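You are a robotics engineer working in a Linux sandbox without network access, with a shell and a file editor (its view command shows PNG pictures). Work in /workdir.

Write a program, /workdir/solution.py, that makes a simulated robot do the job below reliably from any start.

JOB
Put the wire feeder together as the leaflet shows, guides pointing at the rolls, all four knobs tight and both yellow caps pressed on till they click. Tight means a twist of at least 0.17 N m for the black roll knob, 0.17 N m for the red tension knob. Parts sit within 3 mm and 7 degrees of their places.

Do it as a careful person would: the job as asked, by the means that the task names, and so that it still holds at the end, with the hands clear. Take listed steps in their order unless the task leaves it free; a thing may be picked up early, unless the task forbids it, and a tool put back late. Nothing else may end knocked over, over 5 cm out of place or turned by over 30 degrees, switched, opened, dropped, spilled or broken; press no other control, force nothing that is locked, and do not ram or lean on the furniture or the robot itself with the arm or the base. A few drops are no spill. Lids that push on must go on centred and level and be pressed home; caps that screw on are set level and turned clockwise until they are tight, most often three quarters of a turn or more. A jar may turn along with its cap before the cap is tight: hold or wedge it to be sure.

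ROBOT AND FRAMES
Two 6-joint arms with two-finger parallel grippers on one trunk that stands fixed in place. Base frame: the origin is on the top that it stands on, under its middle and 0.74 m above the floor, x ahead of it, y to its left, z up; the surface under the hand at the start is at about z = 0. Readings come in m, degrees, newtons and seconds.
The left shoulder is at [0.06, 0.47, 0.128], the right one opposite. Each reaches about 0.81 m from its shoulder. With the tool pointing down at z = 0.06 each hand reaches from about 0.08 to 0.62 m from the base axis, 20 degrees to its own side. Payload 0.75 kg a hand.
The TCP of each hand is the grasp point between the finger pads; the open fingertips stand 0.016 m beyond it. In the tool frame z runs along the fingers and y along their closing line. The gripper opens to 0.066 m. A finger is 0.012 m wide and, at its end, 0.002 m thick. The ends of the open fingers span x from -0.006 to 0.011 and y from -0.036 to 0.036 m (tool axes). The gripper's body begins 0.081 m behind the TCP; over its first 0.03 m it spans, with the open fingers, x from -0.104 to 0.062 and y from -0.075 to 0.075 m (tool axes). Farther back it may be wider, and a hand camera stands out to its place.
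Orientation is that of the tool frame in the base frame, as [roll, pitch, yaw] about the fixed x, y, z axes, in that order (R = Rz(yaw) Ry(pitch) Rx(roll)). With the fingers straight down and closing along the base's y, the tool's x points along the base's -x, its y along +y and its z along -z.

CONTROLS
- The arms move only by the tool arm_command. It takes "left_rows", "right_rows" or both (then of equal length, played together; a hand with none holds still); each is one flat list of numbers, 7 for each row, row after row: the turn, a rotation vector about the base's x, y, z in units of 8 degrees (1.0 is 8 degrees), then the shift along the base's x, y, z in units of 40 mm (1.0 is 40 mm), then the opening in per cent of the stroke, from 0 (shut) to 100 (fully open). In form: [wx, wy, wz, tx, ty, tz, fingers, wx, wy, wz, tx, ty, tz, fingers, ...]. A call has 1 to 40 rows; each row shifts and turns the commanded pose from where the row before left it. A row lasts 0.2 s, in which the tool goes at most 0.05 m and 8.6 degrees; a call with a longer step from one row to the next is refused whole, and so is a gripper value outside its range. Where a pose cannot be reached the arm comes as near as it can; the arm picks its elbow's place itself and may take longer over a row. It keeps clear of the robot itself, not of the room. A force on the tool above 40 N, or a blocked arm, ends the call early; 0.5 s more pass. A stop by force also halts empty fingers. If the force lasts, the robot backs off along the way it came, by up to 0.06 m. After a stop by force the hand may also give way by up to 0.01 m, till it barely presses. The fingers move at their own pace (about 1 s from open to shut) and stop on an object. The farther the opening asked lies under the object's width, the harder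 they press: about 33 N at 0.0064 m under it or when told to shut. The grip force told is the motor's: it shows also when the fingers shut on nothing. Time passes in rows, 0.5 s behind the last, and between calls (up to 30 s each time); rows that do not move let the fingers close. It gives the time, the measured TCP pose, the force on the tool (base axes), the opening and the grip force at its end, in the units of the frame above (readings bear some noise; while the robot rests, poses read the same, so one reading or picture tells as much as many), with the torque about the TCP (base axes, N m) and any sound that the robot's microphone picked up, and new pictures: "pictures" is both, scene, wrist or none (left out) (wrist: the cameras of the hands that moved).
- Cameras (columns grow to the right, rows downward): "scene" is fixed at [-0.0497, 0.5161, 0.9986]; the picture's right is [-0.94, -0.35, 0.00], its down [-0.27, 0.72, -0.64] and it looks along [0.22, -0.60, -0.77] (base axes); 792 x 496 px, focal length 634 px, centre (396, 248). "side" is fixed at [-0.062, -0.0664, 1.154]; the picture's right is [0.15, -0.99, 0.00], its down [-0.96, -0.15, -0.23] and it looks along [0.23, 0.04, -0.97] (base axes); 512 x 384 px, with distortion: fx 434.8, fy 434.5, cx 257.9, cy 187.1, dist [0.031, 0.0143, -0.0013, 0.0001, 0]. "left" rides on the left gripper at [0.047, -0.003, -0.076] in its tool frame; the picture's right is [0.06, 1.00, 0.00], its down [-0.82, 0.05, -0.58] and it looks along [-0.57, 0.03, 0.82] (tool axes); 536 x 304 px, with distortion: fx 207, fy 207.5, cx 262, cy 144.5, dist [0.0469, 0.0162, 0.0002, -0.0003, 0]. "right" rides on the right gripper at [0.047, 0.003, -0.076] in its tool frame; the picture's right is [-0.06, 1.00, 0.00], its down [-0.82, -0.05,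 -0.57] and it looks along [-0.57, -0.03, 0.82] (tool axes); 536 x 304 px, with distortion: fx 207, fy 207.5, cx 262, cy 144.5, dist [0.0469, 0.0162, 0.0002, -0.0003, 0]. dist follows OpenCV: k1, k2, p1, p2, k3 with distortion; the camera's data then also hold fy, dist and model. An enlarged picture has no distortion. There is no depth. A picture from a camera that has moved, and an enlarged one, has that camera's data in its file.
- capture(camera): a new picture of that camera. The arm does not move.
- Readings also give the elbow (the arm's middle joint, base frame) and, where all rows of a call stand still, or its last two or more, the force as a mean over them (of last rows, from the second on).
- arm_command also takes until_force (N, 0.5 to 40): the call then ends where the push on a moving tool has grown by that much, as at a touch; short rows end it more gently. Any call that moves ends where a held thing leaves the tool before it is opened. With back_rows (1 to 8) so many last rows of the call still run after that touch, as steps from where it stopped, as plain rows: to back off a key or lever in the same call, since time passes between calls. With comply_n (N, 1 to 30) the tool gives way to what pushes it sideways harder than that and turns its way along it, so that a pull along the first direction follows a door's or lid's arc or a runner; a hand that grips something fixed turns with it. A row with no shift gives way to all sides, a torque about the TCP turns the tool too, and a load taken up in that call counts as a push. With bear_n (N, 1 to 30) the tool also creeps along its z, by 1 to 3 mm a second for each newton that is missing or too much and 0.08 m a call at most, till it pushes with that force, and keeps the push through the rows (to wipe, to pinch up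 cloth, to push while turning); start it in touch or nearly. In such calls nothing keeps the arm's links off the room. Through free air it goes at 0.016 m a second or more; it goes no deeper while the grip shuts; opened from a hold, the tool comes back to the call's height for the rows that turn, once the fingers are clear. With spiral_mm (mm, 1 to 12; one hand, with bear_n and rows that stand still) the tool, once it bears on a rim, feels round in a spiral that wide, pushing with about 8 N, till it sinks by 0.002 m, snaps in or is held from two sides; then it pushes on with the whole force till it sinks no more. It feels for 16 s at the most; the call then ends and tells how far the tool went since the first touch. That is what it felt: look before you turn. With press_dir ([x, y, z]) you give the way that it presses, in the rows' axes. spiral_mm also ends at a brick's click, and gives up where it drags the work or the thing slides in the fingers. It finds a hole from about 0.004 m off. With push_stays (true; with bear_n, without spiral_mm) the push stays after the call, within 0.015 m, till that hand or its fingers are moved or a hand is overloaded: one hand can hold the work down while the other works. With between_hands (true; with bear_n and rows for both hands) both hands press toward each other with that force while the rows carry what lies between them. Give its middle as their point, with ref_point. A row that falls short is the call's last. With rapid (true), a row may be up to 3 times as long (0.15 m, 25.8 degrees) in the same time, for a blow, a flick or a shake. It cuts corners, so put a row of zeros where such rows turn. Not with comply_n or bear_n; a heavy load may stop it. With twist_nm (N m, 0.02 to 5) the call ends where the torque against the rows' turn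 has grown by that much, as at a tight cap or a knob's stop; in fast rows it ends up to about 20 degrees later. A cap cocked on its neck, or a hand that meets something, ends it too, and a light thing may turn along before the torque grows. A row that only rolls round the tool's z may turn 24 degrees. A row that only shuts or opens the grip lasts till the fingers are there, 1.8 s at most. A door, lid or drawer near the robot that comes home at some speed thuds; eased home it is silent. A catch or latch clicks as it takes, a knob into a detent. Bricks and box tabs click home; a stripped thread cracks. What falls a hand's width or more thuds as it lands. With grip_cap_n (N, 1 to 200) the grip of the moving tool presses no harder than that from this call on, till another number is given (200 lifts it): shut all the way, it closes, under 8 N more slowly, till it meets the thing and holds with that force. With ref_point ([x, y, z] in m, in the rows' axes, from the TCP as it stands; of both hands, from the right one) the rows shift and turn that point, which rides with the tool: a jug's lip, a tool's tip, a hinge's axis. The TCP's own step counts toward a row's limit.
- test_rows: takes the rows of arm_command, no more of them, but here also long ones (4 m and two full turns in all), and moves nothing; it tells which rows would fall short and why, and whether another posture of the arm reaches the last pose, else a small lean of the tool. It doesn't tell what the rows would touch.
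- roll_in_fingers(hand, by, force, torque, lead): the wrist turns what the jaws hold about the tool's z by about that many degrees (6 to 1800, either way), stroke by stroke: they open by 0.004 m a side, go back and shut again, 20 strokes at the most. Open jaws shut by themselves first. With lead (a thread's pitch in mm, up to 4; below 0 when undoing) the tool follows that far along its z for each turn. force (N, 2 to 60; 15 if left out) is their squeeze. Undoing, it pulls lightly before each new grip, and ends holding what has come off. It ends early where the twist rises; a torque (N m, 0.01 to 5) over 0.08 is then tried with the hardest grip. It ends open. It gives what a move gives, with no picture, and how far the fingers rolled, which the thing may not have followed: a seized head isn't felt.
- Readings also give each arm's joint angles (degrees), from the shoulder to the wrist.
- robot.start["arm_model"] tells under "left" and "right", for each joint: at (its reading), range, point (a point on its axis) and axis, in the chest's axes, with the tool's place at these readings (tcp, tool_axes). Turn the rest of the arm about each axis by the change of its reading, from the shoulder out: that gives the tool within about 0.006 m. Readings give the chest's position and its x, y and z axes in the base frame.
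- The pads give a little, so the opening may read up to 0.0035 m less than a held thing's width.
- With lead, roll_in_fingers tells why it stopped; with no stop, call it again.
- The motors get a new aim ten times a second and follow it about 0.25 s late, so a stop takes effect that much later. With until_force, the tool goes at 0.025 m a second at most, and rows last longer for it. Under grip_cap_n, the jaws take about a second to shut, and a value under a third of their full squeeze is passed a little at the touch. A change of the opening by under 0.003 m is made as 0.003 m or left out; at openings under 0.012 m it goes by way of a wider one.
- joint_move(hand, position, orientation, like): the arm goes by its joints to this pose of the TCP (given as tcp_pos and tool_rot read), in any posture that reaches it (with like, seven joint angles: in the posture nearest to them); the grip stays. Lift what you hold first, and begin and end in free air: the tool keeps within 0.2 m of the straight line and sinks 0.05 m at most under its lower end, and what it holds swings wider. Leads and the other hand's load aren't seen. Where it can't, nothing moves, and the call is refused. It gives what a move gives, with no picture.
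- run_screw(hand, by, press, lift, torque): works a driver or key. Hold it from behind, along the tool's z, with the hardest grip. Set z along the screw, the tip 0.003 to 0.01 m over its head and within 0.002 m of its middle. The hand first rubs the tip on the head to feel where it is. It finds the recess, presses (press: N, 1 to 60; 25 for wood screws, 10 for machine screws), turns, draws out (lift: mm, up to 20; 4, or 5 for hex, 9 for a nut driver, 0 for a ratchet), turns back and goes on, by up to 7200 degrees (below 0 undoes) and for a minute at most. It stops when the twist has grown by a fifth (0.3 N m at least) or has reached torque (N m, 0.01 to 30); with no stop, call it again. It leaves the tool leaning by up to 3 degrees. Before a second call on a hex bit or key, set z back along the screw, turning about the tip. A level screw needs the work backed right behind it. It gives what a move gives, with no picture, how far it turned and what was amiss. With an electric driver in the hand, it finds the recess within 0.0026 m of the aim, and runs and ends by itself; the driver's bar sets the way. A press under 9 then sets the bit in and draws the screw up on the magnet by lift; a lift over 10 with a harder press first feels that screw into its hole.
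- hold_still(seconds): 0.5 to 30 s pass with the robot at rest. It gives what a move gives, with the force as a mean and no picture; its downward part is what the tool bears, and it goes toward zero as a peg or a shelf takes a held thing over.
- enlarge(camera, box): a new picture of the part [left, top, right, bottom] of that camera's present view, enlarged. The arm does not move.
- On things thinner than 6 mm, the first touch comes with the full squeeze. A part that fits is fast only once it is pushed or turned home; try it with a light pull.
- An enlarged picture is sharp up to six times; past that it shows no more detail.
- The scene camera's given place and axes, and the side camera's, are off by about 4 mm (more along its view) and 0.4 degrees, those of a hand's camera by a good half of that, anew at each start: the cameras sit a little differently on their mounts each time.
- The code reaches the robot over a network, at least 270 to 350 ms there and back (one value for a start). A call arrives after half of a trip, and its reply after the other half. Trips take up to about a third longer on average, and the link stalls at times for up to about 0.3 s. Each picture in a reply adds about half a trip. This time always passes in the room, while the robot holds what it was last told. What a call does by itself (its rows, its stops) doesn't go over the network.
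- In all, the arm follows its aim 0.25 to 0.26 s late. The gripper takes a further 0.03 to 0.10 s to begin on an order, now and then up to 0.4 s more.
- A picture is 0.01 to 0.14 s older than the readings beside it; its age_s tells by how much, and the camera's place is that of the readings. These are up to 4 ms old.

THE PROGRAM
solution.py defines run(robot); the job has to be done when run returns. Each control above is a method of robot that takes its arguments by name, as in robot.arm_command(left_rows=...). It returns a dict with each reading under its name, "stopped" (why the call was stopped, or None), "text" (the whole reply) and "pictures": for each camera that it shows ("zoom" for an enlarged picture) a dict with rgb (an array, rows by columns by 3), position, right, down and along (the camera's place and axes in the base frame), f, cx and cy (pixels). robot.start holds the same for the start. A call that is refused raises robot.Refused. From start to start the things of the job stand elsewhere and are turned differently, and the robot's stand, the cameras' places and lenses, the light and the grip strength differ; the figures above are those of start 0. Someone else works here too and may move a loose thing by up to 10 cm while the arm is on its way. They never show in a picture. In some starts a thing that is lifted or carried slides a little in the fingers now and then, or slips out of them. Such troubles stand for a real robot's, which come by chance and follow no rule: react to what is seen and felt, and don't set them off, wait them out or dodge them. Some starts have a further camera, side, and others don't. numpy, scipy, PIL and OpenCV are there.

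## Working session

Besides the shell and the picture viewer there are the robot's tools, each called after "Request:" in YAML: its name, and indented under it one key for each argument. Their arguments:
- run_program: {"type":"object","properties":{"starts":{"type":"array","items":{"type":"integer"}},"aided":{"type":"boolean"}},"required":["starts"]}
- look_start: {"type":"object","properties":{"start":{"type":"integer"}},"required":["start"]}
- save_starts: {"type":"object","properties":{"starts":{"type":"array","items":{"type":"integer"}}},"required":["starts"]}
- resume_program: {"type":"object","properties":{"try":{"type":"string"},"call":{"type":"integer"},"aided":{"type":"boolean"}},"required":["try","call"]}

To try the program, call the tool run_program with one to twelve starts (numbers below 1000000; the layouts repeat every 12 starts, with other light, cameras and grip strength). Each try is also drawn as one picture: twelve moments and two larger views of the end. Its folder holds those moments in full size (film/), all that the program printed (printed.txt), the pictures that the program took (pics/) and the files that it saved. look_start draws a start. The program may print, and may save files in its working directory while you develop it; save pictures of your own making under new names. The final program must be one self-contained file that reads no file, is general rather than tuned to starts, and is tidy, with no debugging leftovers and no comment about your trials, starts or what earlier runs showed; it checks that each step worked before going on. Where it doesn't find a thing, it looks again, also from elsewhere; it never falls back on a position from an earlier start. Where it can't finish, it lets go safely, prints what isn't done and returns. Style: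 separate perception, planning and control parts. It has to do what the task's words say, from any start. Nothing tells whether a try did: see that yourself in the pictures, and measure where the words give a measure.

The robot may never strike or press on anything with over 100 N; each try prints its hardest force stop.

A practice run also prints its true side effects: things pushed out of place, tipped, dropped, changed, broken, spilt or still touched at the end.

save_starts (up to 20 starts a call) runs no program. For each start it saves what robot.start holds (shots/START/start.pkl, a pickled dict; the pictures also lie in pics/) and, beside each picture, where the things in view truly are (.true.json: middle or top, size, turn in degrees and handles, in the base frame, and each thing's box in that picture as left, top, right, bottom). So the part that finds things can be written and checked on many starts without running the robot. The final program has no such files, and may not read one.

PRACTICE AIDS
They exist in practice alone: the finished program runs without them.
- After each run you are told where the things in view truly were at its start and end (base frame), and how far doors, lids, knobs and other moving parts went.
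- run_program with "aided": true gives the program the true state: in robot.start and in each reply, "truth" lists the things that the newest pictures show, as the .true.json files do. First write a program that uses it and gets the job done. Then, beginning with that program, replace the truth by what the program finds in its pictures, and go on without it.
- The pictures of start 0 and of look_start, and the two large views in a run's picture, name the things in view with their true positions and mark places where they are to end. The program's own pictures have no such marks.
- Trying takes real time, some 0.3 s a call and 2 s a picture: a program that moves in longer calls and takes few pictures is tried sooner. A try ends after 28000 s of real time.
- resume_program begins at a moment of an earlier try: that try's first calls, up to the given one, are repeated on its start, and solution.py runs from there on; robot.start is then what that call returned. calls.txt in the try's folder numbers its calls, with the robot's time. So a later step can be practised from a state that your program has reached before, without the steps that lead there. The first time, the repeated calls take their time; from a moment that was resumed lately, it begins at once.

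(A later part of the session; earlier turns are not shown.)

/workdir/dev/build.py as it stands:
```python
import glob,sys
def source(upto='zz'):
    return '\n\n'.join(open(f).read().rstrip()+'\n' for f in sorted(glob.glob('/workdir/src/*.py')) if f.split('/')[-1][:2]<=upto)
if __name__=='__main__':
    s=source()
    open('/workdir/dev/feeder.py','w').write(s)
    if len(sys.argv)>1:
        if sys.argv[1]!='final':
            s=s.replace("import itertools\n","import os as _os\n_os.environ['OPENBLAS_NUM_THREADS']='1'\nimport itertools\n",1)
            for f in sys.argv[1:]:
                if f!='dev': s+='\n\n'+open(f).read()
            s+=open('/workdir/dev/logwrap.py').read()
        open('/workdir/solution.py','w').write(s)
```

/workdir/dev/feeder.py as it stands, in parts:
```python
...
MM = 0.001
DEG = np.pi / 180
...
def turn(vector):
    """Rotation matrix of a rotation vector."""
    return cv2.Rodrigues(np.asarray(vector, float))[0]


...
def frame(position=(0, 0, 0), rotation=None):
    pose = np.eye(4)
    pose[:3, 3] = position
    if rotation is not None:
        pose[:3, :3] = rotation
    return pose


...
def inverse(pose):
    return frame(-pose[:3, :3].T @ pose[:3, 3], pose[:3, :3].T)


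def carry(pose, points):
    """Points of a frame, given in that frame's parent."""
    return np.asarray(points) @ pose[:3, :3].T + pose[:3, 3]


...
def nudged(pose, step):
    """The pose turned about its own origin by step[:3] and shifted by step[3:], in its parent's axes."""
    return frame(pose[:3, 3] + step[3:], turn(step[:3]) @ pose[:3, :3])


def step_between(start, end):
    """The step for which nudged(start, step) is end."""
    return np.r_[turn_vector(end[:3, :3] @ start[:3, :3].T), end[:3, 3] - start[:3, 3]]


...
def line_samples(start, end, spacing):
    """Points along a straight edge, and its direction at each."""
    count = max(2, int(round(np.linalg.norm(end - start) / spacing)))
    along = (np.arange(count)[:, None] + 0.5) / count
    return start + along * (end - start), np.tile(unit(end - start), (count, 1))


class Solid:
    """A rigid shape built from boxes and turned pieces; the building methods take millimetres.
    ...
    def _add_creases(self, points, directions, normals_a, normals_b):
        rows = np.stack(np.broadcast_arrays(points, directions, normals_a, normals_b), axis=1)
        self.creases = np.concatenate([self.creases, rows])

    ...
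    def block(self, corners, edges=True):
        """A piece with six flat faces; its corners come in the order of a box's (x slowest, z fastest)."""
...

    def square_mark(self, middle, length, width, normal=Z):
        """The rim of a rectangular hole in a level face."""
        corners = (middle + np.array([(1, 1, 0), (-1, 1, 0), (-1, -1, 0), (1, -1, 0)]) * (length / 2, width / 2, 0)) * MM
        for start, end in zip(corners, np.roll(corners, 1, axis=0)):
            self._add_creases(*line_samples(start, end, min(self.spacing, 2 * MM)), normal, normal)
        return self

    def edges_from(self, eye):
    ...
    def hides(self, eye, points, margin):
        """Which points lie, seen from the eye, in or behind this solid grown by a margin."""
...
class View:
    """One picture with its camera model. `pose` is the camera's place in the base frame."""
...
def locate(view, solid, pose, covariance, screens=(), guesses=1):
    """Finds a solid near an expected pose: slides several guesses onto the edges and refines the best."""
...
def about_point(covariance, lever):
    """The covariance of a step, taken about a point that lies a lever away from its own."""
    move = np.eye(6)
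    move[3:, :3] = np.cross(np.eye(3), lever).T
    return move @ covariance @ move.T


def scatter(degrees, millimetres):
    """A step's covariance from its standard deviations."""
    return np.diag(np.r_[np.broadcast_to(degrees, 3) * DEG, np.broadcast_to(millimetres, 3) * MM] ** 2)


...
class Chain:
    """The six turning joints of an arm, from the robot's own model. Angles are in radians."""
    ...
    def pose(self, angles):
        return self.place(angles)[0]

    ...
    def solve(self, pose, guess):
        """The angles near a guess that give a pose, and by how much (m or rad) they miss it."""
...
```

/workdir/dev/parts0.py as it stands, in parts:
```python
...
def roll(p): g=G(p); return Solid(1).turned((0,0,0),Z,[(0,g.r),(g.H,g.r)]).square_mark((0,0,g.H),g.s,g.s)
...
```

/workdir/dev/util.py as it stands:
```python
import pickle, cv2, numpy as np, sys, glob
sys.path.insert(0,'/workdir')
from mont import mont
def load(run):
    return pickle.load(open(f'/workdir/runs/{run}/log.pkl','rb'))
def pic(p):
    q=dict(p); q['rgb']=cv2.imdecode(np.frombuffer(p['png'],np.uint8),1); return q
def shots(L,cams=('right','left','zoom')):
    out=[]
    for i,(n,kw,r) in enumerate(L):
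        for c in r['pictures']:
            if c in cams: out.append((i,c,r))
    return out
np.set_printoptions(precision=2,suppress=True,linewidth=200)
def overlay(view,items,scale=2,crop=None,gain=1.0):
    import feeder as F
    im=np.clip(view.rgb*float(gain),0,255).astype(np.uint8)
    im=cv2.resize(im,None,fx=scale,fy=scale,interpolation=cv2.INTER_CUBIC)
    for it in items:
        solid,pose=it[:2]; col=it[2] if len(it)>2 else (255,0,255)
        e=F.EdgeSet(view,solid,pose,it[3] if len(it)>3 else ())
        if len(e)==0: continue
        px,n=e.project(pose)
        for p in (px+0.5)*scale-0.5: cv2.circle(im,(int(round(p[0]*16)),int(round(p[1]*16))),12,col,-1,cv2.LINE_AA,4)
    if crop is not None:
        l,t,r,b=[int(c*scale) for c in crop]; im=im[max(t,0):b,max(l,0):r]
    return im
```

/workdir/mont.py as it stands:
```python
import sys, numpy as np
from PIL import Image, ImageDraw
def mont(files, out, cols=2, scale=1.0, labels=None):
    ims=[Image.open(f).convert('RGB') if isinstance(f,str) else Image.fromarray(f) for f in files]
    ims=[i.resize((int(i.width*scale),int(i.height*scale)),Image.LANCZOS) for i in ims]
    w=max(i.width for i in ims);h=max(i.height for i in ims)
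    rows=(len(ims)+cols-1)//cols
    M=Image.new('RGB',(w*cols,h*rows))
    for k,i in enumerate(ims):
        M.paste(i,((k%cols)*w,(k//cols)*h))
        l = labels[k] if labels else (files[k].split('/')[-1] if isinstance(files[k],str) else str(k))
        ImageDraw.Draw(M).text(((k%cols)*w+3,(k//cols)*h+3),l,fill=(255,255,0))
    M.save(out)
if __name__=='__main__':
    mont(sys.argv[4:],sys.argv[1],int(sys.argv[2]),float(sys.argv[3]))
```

```bash
cd /workdir && cat dev/shapecal.py | head -12; cat dev/fing.py | head -8; cd dev && cat > t1.py <<'E'
from util import *
L=load('004_start6'); ims=[];lb=[]
for i in (1,3,4,7,12,15):
    r=L[i][2]; im=pic(r['pictures']['right'])['rgb']; ims.append((255*(im/255.)**0.6).astype(np.uint8)); lb.append(str(r['right_grip_width']))
mont(ims,'/workdir/tmp/a.png',3,1.0,lb)
E
python3 t1.py
```

```text
from util import *
from feeder import *
from scipy.spatial import cKDTree
def calibrate(builder,p,obs,free=None,sig=2.0,sched=((8,4),(6,3),(5,2),(4,1.5),(3,1),(3,0.8),(3,0.7),(3,0.7))):
    """obs: list of [view,pose,cov,prior]"""
    names=free or list(p); p=dict(p); p0=dict(p); n=len(names)
    for reach,spread in sched:
        S=builder(p); Sd=[builder({**p,k:p[k]+0.02}) for k in names]
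        H=np.eye(n)/sig**2; g=-np.array([p[k]-p0[k] for k in names])/sig**2; back=[]
        for o in obs:
            v,T,cov,prior=o[:4]; e=EdgeSet(v,S,T,o[4] if len(o)>4 else ())
            if len(e)<10: back.append(None); continue
from shapecal import *
F0=dict(a0=-6,a1=6,t=2,e0=0,zt=16,b0=-14,b1=14,T=22,e=0)
def fing(p,w):
    g=type('P',(),p); s=Solid(1.5)
    for k in (-1,1):
        c=[]
        for xa,xb in ((g.a0,g.b0),(g.a1,g.b1)):
            for ya,yb in ((g.e0,g.e),(g.t,g.T)):
```

View /workdir/tmp/a.png

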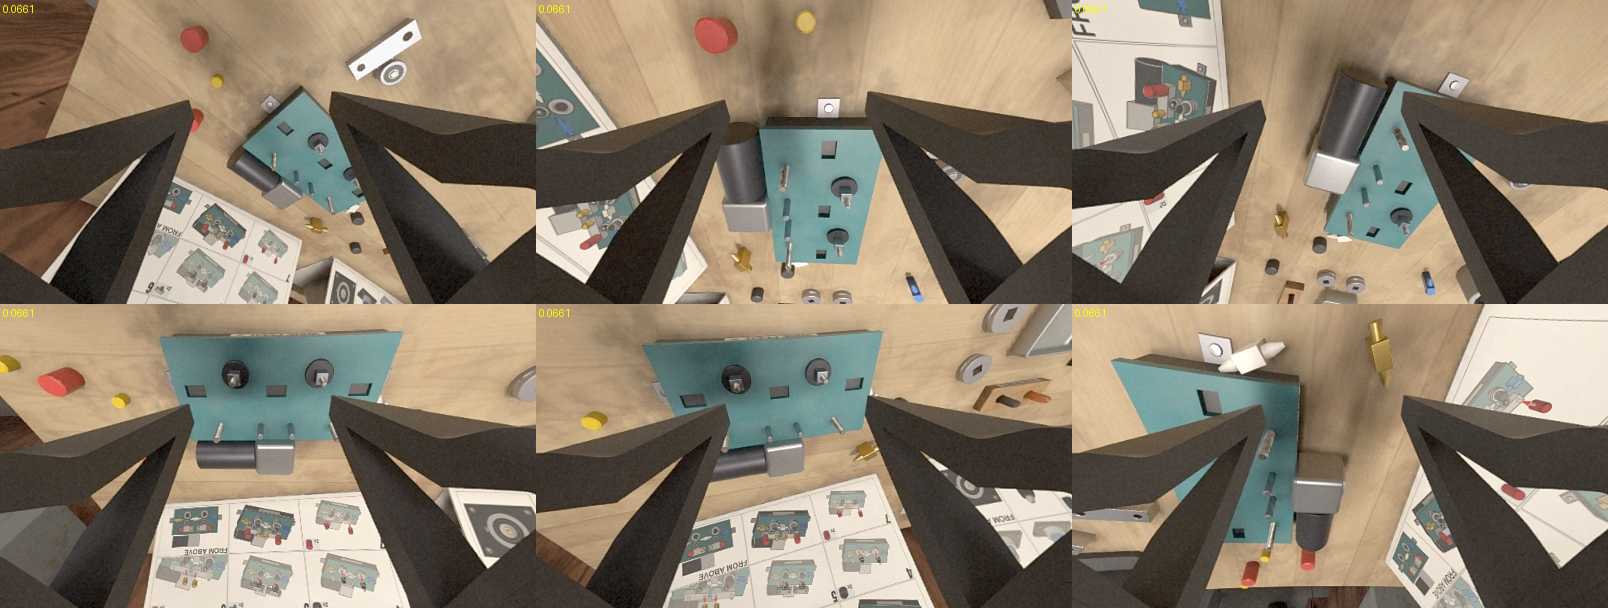

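```bash
cd /workdir && cat > dev/e4.py <<'E'
def run(robot):
    ch=Chain(robot.start,'right')
    def tool(r): return frame(r['right_tcp_pos'],Rotation.from_euler('xyz',r['right_tool_rot'],degrees=True).as_matrix())
    def down(p,yaw): return frame(p,turn(Z*yaw*DEG)@turn(X*np.pi))
    S={'c':ch.solve(down(robot.start['right_tcp_pos'],180),ch.rest)[0]}; rec=[]
    def go(q,tag,still=0):
        a=S['c']; n=1
        while True:
            P=[ch.pose(a+(q-a)*i/n) for i in range(n+1)]; st=np.array([step_between(u,v) for u,v in zip(P,P[1:])])
            if np.linalg.norm(st[:,:3],axis=1).max()<8.4*DEG and np.linalg.norm(st[:,3:],axis=1).max()<0.04: break
            n+=1
        rows=np.c_[st[:,:3]/(8*DEG),st[:,3:]/.04,np.full(n,100)].ravel().tolist()+[0,0,0,0,0,0,100]*still
        r=robot.arm_command(right_rows=rows); S['c']=q
        m=ch.solve(tool(r),q)[0]; rec.append((tag,r['t'],q,m,r['right_ft_force'])); return m
    for k,(p,yaw) in enumerate((((.27,-.17,.13),180),((.30,-.1,.13),90),((.25,-.25,.13),270))):
        q0=ch.solve(down(p,yaw),np.r_[S['c'][:5],1.0-(yaw-180)*DEG])[0]
        go(q0,(k,'go'))
        go(q0,(k,'still'),10); go(q0,(k,'still'),20)
        sg=np.array([1,1,-1,1,1,1])*DEG
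        for d in [2]+[2-.2*i for i in range(1,11)]+[0]*4+[.1*i for i in range(1,18)]+[1.7]*4+[-2,-2,-2,2,2,2,1.5,1.5,1.5]:
            go(q0+d*sg,(k,d))
    import pickle; pickle.dump(rec,open('rec.pkl','wb'))
E
python3 dev/build.py dev dev/e4.py
```

```text
(no output)
```

Request:
run_program:
  starts: [0,2,6]

```text
start 0: the program ran to its end; ended at 184 s after 144 calls; force stops 0; side effects: none; picture: runs/006_start0/film.png
truly, at the start (base frame, m): blue wire guide middle [0.105, -0.026, 0.015], turned 4.0 degrees; white wire guide middle [0.278, -0.018, 0.015], turned -138.0 degrees; brass wire guide middle [0.373, -0.097, 0.015], turned -128.0 degrees; drive roll middle [0.108, 0.111, 0.007], turned -129.0 degrees; pressure arm middle [0.25, -0.394, 0.012], turned -123.0 degrees; drive roll middle [0.276, 0.113, 0.007], turned 174.0 degrees; pressure arm middle [0.111, -0.181, 0.012], turned -44.0 degrees; black roll knob middle [0.4, -0.007, 0.009], turned -164.0 degrees; red tension knob middle [0.169, -0.375, 0.016], turned -176.0 degrees; yellow pivot cap middle [0.257, -0.491, 0.008], turned -100.0 degrees; black roll knob middle [0.296, 0.062, 0.009], turned -92.0 degrees; red tension knob middle [0.34, -0.372, 0.016], turned -142.0 degrees; yellow pivot cap middle [0.396, -0.406, 0.008], turned -100.0 degrees; brass retaining cap middle [0.31, 0.49, 0.016], turned -90.0 degrees; leaflet middle [0.559, 0.34, 0.133], turned -90.0 degrees; copper nozzle middle [0.22, 0.49, 0.023], turned -90.0 degrees
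truly, at the end (base frame, m): blue wire guide middle [0.105, -0.026, 0.015], turned 4.0 degrees; white wire guide middle [0.278, -0.018, 0.015], turned -138.0 degrees; brass wire guide middle [0.373, -0.097, 0.015], turned -128.0 degrees; drive roll middle [0.108, 0.111, 0.007], turned -129.0 degrees; pressure arm middle [0.25, -0.394, 0.012], turned -123.0 degrees; drive roll middle [0.276, 0.113, 0.007], turned 174.0 degrees; pressure arm middle [0.111, -0.181, 0.012], turned -44.0 degrees; black roll knob middle [0.4, -0.007, 0.009], turned -164.0 degrees; red tension knob middle [0.169, -0.375, 0.016], turned -176.0 degrees; yellow pivot cap middle [0.257, -0.491, 0.008], turned -100.0 degrees; black roll knob middle [0.296, 0.062, 0.009], turned -92.0 degrees; red tension knob middle [0.34, -0.372, 0.016], turned -142.0 degrees; yellow pivot cap middle [0.396, -0.406, 0.008], turned -100.0 degrees; brass retaining cap middle [0.31, 0.49, 0.016], turned -90.0 degrees; leaflet middle [0.559, 0.34, 0.133], turned -90.0 degrees; copper nozzle middle [0.22, 0.49, 0.023], turned -90.0 degrees
real time 168 cpu 1 calls 145

start 2: the program ran to its end; ended at 174 s after 144 calls; force stops 0; side effects: none; picture: runs/006_start2/film.png
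truly, at the start (base frame, m): blue wire guide middle [0.284, 0.108, 0.015], turned 100.0 degrees; white wire guide middle [0.202, -0.001, 0.015], turned -63.0 degrees; brass wire guide middle [0.42, -0.095, 0.015], turned 76.0 degrees; drive roll middle [0.202, 0.096, 0.007], turned 178.0 degrees; pressure arm middle [0.135, -0.327, 0.012], turned 43.0 degrees; drive roll middle [0.387, 0.076, 0.007], turned -79.0 degrees; pressure arm middle [0.417, -0.344, 0.012], turned 122.0 degrees; black roll knob middle [0.381, 0.004, 0.009], turned -61.0 degrees; red tension knob middle [0.269, -0.353, 0.016], turned 16.0 degrees; yellow pivot cap middle [0.333, -0.423, 0.008], turned 135.0 degrees; black roll knob middle [0.416, 0.18, 0.009], turned -52.0 degrees; red tension knob middle [0.247, -0.423, 0.016], turned -77.0 degrees; yellow pivot cap middle [0.45, -0.428, 0.008], turned 27.0 degrees; brass retaining cap middle [0.31, 0.49, 0.016], turned -90.0 degrees; leaflet middle [0.559, 0.34, 0.133], turned -90.0 degrees; copper nozzle middle [0.22, 0.49, 0.023], turned -90.0 degrees
truly, at the end (base frame, m): blue wire guide middle [0.284, 0.108, 0.015], turned 100.0 degrees; white wire guide middle [0.202, -0.001, 0.015], turned -63.0 degrees; brass wire guide middle [0.42, -0.095, 0.015], turned 76.0 degrees; drive roll middle [0.202, 0.096, 0.007], turned 178.0 degrees; pressure arm middle [0.135, -0.327, 0.012], turned 43.0 degrees; drive roll middle [0.387, 0.076, 0.007], turned -79.0 degrees; pressure arm middle [0.417, -0.344, 0.012], turned 122.0 degrees; black roll knob middle [0.381, 0.004, 0.009], turned -61.0 degrees; red tension knob middle [0.269, -0.353, 0.016], turned 16.0 degrees; yellow pivot cap middle [0.333, -0.423, 0.008], turned 135.0 degrees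; black roll knob middle [0.416, 0.18, 0.009], turned -52.0 degrees; red tension knob middle [0.247, -0.423, 0.016], turned -77.0 degrees; yellow pivot cap middle [0.45, -0.428, 0.008], turned 27.0 degrees; brass retaining cap middle [0.31, 0.49, 0.016], turned -90.0 degrees; leaflet middle [0.559, 0.34, 0.133], turned -90.0 degrees; copper nozzle middle [0.22, 0.49, 0.023], turned -90.0 degrees
real time 166 cpu 1 calls 145

start 6: the program ran to its end; ended at 177 s after 144 calls; force stops 0; side effects: none; picture: runs/006_start6/film.png
truly, at the start (base frame, m): blue wire guide middle [0.097, 0.046, 0.015], turned -63.0 degrees; white wire guide middle [0.302, -0.039, 0.015], turned -152.0 degrees; brass wire guide middle [0.403, -0.025, 0.015], turned -63.0 degrees; drive roll middle [0.216, 0.126, 0.007], turned -82.0 degrees; pressure arm middle [0.125, -0.235, 0.012], turned 173.0 degrees; drive roll middle [0.281, 0.125, 0.007], turned -60.0 degrees; pressure arm middle [0.023, -0.323, 0.012], turned -37.0 degrees; black roll knob middle [0.326, 0.022, 0.009], turned -124.0 degrees; red tension knob middle [0.369, -0.368, 0.016], turned -34.0 degrees; yellow pivot cap middle [0.253, -0.483, 0.008], turned 53.0 degrees; black roll knob middle [0.394, 0.118, 0.009], turned -75.0 degrees; red tension knob middle [0.268, -0.426, 0.016], turned -30.0 degrees; yellow pivot cap middle [0.295, -0.376, 0.008], turned -135.0 degrees; brass retaining cap middle [0.31, 0.49, 0.016], turned -90.0 degrees; leaflet middle [0.559, 0.34, 0.133], turned -90.0 degrees; copper nozzle middle [0.22, 0.49, 0.023], turned -90.0 degrees
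truly, at the end (base frame, m): blue wire guide middle [0.097, 0.046, 0.015], turned -63.0 degrees; white wire guide middle [0.302, -0.039, 0.015], turned -152.0 degrees; brass wire guide middle [0.403, -0.025, 0.015], turned -63.0 degrees; drive roll middle [0.216, 0.126, 0.007], turned -82.0 degrees; pressure arm middle [0.125, -0.235, 0.012], turned 173.0 degrees; drive roll middle [0.281, 0.125, 0.007], turned -60.0 degrees; pressure arm middle [0.023, -0.323, 0.012], turned -37.0 degrees; black roll knob middle [0.326, 0.022, 0.009], turned -124.0 degrees; red tension knob middle [0.369, -0.368, 0.016], turned -34.0 degrees; yellow pivot cap middle [0.253, -0.483, 0.008], turned 53.0 degrees; black roll knob middle [0.394, 0.118, 0.009], turned -75.0 degrees; red tension knob middle [0.268, -0.426, 0.016], turned -30.0 degrees; yellow pivot cap middle [0.295, -0.376, 0.008], turned -135.0 degrees; brass retaining cap middle [0.31, 0.49, 0.016], turned -90.0 degrees; leaflet middle [0.559, 0.34, 0.133], turned -90.0 degrees; copper nozzle middle [0.22, 0.49, 0.023], turned -90.0 degrees
real time 165 cpu 1 calls 145
```

```bash
cd /workdir && cat > dev/t1.py <<'E'
from util import *
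D=np.pi/180
ims=[]
for s in (0,2,6):
    R=pickle.load(open(f'/workdir/runs/006_start{s}/rec.pkl','rb'))
    for k in range(3):
        r=[x for x in R if x[0][0]==k]; q0=r[0][2]
        C=np.array([x[2]-q0 for x in r])/D; M=np.array([x[3]-q0 for x in r])/D
        if s==0 and k==0:
            for x,c,m in zip(r,C,M): print(x[0][1] if isinstance(x[0][1],str) else round(x[0][1],1),x[1],m,c-m)
        lag=C-M; sg=np.array([1,1,-1,1,1,1])
        print(s,k,'half',sg*(lag[-6]-lag[-9])/2,'mid',(lag[-6]+lag[-9])/2,'after2',sg*(lag[-4]-lag[-7])/2,'slow',sg*(lag[34]-lag[13])/2)
E
cd dev; python3 t1.py
```

```text
go 2.6 [-0.11 -0.25 -0.47 -0.07  1.15 -0.49] [ 0.11  0.25  0.47  0.07 -1.15  0.49]
still 5.6 [-0.13 -0.09 -0.45 -0.05  1.12 -0.42] [ 0.13  0.09  0.45  0.05 -1.12  0.42]
still 10.8 [-0.16 -0.06 -0.28 -0.02  1.06 -0.46] [ 0.16  0.06  0.28  0.02 -1.06  0.46]
2 11.8 [ 2.    1.81 -1.54  1.62  2.66  1.59] [-0.    0.19 -0.46  0.38 -0.66  0.41]
1.8 12.9 [ 1.99  1.83 -1.58  1.63  2.68  1.78] [-0.19 -0.03 -0.22  0.17 -0.88  0.02]
1.6 14.0 [ 1.87  1.82 -1.56  1.54  2.61  1.68] [-0.27 -0.22 -0.04  0.06 -1.01 -0.08]
1.4 15.1 [ 1.47  1.86 -1.63  1.52  2.65  1.29] [-0.07 -0.46  0.23 -0.12 -1.25  0.11]
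1.2 16.1 [ 1.37  1.87 -1.62  1.14  2.27  1.31] [-0.17 -0.67  0.42  0.06 -1.07 -0.11]
1.0 17.3 [ 1.02  1.8  -1.53  1.13  2.25  1.06] [-0.02 -0.8   0.53 -0.13 -1.25 -0.06]
0.8 18.4 [ 0.98  1.85 -1.59  0.63  2.07  1.07] [-0.18 -1.05  0.79  0.17 -1.27 -0.27]
0.6 19.4 [ 0.78  1.8  -1.11  0.72  1.33  0.84] [-0.18 -1.2   0.51 -0.12 -0.73 -0.24]
0.4 20.5 [ 0.42  1.8  -1.08  0.65  1.4   0.6 ] [-0.02 -1.4   0.68 -0.25 -1.   -0.2 ]
0.2 21.6 [ 0.31  1.65 -1.03  0.22  1.36  0.22] [-0.11 -1.45  0.83 -0.02 -1.16 -0.02]
0.0 22.6 [ 0.03  1.37 -0.75  0.25  1.13  0.04] [-0.03 -1.37  0.75 -0.25 -1.13 -0.04]
0 23.8 [ 0.02  1.36 -0.73  0.25  1.13  0.03] [-0.02 -1.36  0.73 -0.25 -1.13 -0.03]
0 24.8 [ 0.02  1.33 -0.7   0.25  1.12  0.03] [-0.02 -1.33  0.7  -0.25 -1.12 -0.03]
0 25.9 [ 0.01  1.32 -0.68  0.25  1.12  0.02] [-0.01 -1.32  0.68 -0.25 -1.12 -0.02]
0 27.0 [ 0.02  1.29 -0.66  0.25  1.13  0.13] [-0.02 -1.29  0.66 -0.25 -1.13 -0.13]
0.1 28.1 [ 0.01  1.27 -0.64  0.25  1.12  0.12] [ 0.09 -1.17  0.54 -0.15 -1.02 -0.02]
0.2 29.1 [ 0.06  1.25 -0.62  0.25  1.12  0.07] [ 0.14 -1.05  0.42 -0.05 -0.92  0.13]
0.3 30.2 [ 0.29  1.23 -0.6   0.32  1.05  0.18] [ 0.01 -0.93  0.3  -0.02 -0.75  0.12]
0.4 31.4 [ 0.34  1.22 -0.6   0.32  1.05  0.33] [ 0.06 -0.82  0.2   0.08 -0.65  0.07]
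0.5 32.5 [ 0.39  1.2  -0.61  0.32  1.08  0.28] [ 0.11 -0.7   0.11  0.18 -0.58  0.22]
0.6 33.5 [ 0.43  1.13 -0.54  0.38  1.    0.3 ] [ 0.17 -0.53 -0.06  0.22 -0.4   0.3 ]
0.7 34.6 [ 0.57  1.16 -0.75  0.41  1.68  0.43] [ 0.13 -0.46  0.05  0.29 -0.98  0.27]
0.8 35.7 [ 0.71  1.18 -0.78  0.41  1.68  0.47] [ 0.09 -0.38 -0.02  0.39 -0.88  0.33]
0.9 36.8 [ 0.89  1.2  -0.83  0.41  1.71  0.65] [ 0.01 -0.3  -0.07  0.49 -0.81  0.25]
1.0 37.8 [ 0.88  1.17 -0.83  0.8   1.75  0.83] [ 0.12 -0.17 -0.17  0.2  -0.75  0.17]
1.1 38.9 [ 0.98  1.17 -0.86  0.81  1.77  1.02] [ 0.12 -0.07 -0.24  0.29 -0.67  0.08]
1.2 40.0 [ 1.14  1.17 -0.93  0.81  1.83  1.18] [ 0.06  0.03 -0.27  0.39 -0.63  0.02]
1.3 41.1 [ 1.35  1.21 -1.08  0.88  1.86  1.37] [-0.05  0.09 -0.22  0.42 -0.56 -0.07]
1.4 42.2 [ 1.43  1.58 -1.42  1.15  2.36  1.47] [-0.03 -0.18  0.02  0.25 -0.96 -0.07]
1.5 43.2 [ 1.43  1.65 -1.52  1.29  2.35  1.43] [ 0.07 -0.15  0.02  0.21 -0.85  0.07]
1.6 44.3 [ 1.67  1.63 -1.54  1.3   2.4   1.56] [-0.07 -0.03 -0.06  0.3  -0.8   0.04]
1.7 45.4 [ 1.81  1.71 -1.54  1.33  2.46  1.69] [-0.11 -0.01 -0.16  0.37 -0.76  0.01]
1.7 46.5 [ 1.81  1.72 -1.59  1.33  2.48  1.69] [-0.11 -0.02 -0.11  0.37 -0.78  0.01]
1.7 47.6 [ 1.81  1.76 -1.65  1.33  2.51  1.69] [-0.11 -0.06 -0.05  0.37 -0.81  0.01]
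1.7 48.7 [ 1.82  1.77 -1.68  1.33  2.53  1.7 ] [-0.12 -0.07 -0.02  0.37 -0.83 -0.  ]
1.7 49.8 [ 1.84  1.86 -1.81  1.33  2.56  1.72] [-0.14 -0.16  0.11  0.37 -0.86 -0.02]
-2 50.8 [-2.02 -0.63  0.74 -1.98 -0.28 -1.69] [ 0.02 -1.37  1.26 -0.02 -1.72 -0.31]
-2 51.9 [-2.01 -0.89  1.1  -2.11 -0.73 -2.13] [ 0.01 -1.11  0.9   0.11 -1.27  0.13]
-2 53.0 [-2.01 -0.91  1.13 -2.11 -0.74 -2.13] [ 0.01 -1.09  0.87  0.11 -1.26  0.13]
2 54.1 [ 1.86  1.83 -1.88  1.56  2.7   1.58] [ 0.14  0.17 -0.12  0.44 -0.7   0.42]
2 55.2 [ 1.86  1.79 -1.89  1.62  2.66  1.67] [ 0.14  0.21 -0.11  0.38 -0.66  0.33]
2 56.3 [ 1.86  1.81 -1.93  1.62  2.69  1.66] [ 0.14  0.19 -0.07  0.38 -0.69  0.34]
1.5 57.4 [ 1.49  1.83 -1.97  1.6   2.71  1.3 ] [ 0.01 -0.33  0.47 -0.1  -1.21  0.2 ]
1.5 58.5 [ 1.52  1.81 -1.94  1.52  2.65  1.36] [-0.02 -0.31  0.44 -0.02 -1.15  0.14]
1.5 59.7 [ 1.52  1.83 -1.97  1.52  2.65  1.35] [-0.02 -0.33  0.47 -0.02 -1.15  0.15]
0 0 half [0.06 0.77 0.69 0.23 0.51 0.37] mid [ 0.08 -0.6   0.57  0.21 -1.21  0.06] after2 [0.07 0.64 0.47 0.14 0.29 0.1 ] slow [-0.04  0.68  0.46  0.31  0.19  0.02]
0 1 half [0.02 0.95 0.79 0.25 0.53 0.07] mid [-0.05 -1.03  0.3  -0.03 -0.87  0.12] after2 [0.02 0.84 0.59 0.24 0.38 0.07] slow [ 0.12  0.55  0.17  0.14 -0.05  0.19]
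0 2 half [ 0.01  0.52  0.6   0.4   0.33 -0.01] mid [ 0.14 -0.21  0.07  0.09 -0.8   0.32] after2 [0.05 0.45 0.44 0.21 0.22 0.05] slow [0.14 0.43 0.38 0.15 0.09 0.11]
2 0 half [-0.03  0.77  0.65  0.37  0.45  0.14] mid [-0.1  -0.38 -0.05 -0.   -0.71 -0.06] after2 [0.01 0.71 0.52 0.25 0.38 0.12] slow [0.16 0.61 0.38 0.22 0.13 0.1 ]
2 1 half [0.03 0.91 0.66 0.17 0.45 0.2 ] mid [-0.09 -0.97  0.18  0.12 -0.78 -0.25] after2 [0.03 0.83 0.5  0.16 0.31 0.06] slow [0.06 0.76 0.41 0.07 0.17 0.21]
2 2 half [-0.02  0.45  0.53  0.38  0.28  0.02] mid [ 0.01 -0.49  0.14 -0.07 -0.66  0.  ] after2 [-0.01  0.31  0.3   0.26  0.09  0.02] slow [0.24 0.51 0.43 0.1  0.27 0.33]
6 0 half [-0.02  0.68  0.6   0.23  0.43  0.04] mid [-0.11 -0.53  0.03 -0.06 -0.65 -0.21] after2 [-0.03  0.54  0.43  0.1   0.3   0.03] slow [0.17 0.63 0.35 0.06 0.22 0.11]
6 1 half [0.07 0.74 0.6  0.18 0.38 0.1 ] mid [-0.1  -0.84 -0.07  0.03 -0.52 -0.1 ] after2 [0.08 0.71 0.51 0.15 0.37 0.11] slow [0.13 0.71 0.48 0.16 0.17 0.21]
6 2 half [0.11 0.54 0.67 0.27 0.36 0.18] mid [-0.   -0.61  0.22 -0.11 -0.79  0.2 ] after2 [0.07 0.41 0.48 0.12 0.32 0.15] slow [0.07 0.29 0.31 0.06 0.1  0.11]
```

```bash
cd /workdir && python3 - <<'E'
import re
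p='src/10_geometry.py'; s=open(p).read()
s=s.replace('''    def square_mark(self, middle, length, width, normal=Z):
        """The rim of a rectangular hole in a level face."""
        corners = (middle + np.array([(1, 1, 0), (-1, 1, 0), (-1, -1, 0), (1, -1, 0)]) * (length / 2, width / 2, 0)) * MM
        for start, end in zip(corners, np.roll(corners, 1, axis=0)):
            self._add_creases(*line_samples(start, end, min(self.spacing, 2 * MM)), normal, normal)
        return self
''','''    def line_mark(self, start, end, normal):
        """A straight edge that shows from the side to which the normal points."""
        self._add_creases(*line_samples(np.array(start) * MM, np.array(end) * MM, self.spacing), normal, normal)
        return self

    def square_mark(self, middle, length, width, normal=Z):
        """The rim of a rectangular hole in a level face."""
        corners = middle + np.array([(1, 1, 0), (-1, 1, 0), (-1, -1, 0), (1, -1, 0)]) * (length / 2, width / 2, 0)
        for start, end in zip(corners, np.roll(corners, 1, axis=0)):
            self.line_mark(start, end, normal)
        return self
''')
open(p,'w').write(s)
E
cat > src/25_hand.py <<'E'
# =============================================================================
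# The hand (tool frame, millimetres)
# =============================================================================

PAD_MIDDLE = np.array([2.6, 0, 0]) * MM
TIP_LENGTH = 16 * MM
FULL_OPENING = 66 * MM


def finger_shapes(opening):
    """The two fingers; their edges are the lines that stand out in the hand camera's pictures."""
    shape = Solid(1.5)
    for side in (-1, 1):
        def place(points):
            return (np.array(points) + (0, opening / 2 / MM, 0)) * (1, side, 1) + PAD_MIDDLE / MM
        shape.block(place([(-36.0, 8.6, -70), (-4.6, 0, 16), (-36.0, 36.0, -70), (-4.6, 3.3, 16),
                           (23.3, 8.6, -70), (4.6, 0, 16), (23.3, 36.0, -70), (4.6, 3.3, 16)]), edges=False)
        for line in ([(4.97, 3.89, 14.92), (11.40, 15.12, -14.60)], [(3.8, -0.06, 16), (-3.8, -0.06, 16)],
                     [(-5.40, 0.13, 14.17), (-26.96, 6.17, -45)]):
            shape.line_mark(*place(line), X)
    return shape
E
python3 dev/build.py; cd dev; cat > t1.py <<'E'
from util import *
from feeder import *
from fing import tool
ims=[]
for run in ('004_start6','004_start0','004_start2'):
  L=load(run)
  for i in (1,50,51,52):
    r=L[i][2]; v=View(pic(r['pictures']['right'])); M=inverse(tool(r))@v.pose; S=finger_shapes(r['right_grip_width'])
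    T=inverse(M); cov=about_point(scatter(.3,2),T[:3,3]); f=locate(v,S,T,cov); print(r['right_grip_width'],round(f.support,2),f.count,inverse(f.pose)[:3,3]*1000,step_between(M,inverse(f.pose))[:3]/DEG)
    g=np.mgrid[0:304:2,0:536:2][::-1].reshape(2,-1).T
    K=np.array([[v.focal[0],0,v.centre[0]],[0,v.focal[1],v.centre[1]],[0,0,1]]); fl=cv2.undistortPoints(g[:,None].astype(float),K,v.distortion)[:,0]; P=np.c_[fl,np.ones(len(fl))]
    Mi=inverse(f.pose); h=S.hides(Mi[:3,3],carry(Mi,P),1.5*MM).reshape(152,268); h=cv2.resize(h.astype(np.uint8),(536,304))
    v.rgb=(255*(v.rgb/255.)**0.6).astype(np.uint8); v.rgb[...,1]=np.where(h,np.minimum(v.rgb[...,1].astype(int)+50,255),v.rgb[...,1])
    if len(ims)<4: ims.append(overlay(v,[(S,f.pose)],1.4))
mont(ims,'/workdir/tmp/a.png',2)
# about_point check
A=frame((0,0,0)); B=frame((.1,.2,.3)); w=np.array([.001,.002,-.001]); st=np.r_[w,0,0,0]; d=step_between(B,nudged(A,st)@B); print(np.abs(np.outer(d,d)-about_point(np.outer(st,st),B[:3,3])).max()/1e-6)
E
python3 t1.py
```

```text
0.0661 0.97 136 [ 44.75   3.71 -75.89] [ 0.11 -0.02  0.09]
0.0399 0.84 136 [ 44.58   3.7  -75.46] [0.13 0.08 0.09]
0.0231 0.79 136 [ 44.88   3.72 -76.29] [0.11 0.07 0.07]
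0.0129 0.75 136 [ 44.34   3.66 -75.2 ] [0.03 0.16 0.05]
0.0659 0.95 136 [ 49.92   2.04 -74.63] [ 0.33 -0.03  0.22]
0.04 0.77 136 [ 49.94   1.91 -75.08] [0.28 0.08 0.16]
0.023 0.72 136 [ 49.83   1.84 -75.08] [0.27 0.16 0.13]
0.0131 0.67 136 [ 50.18   1.7  -75.77] [0.23 0.17 0.04]
0.066 0.95 136 [ 46.12   2.67 -72.88] [ 0.05 -0.08  0.09]
0.04 0.78 136 [ 46.01   2.55 -73.12] [-0.02 -0.03  0.15]
0.023 0.68 136 [ 46.     2.54 -73.4 ] [-0.03  0.08  0.13]
0.013 0.66 136 [ 46.07   2.44 -73.43] [-0.02  0.03  0.06]
0.001999998999968588
```

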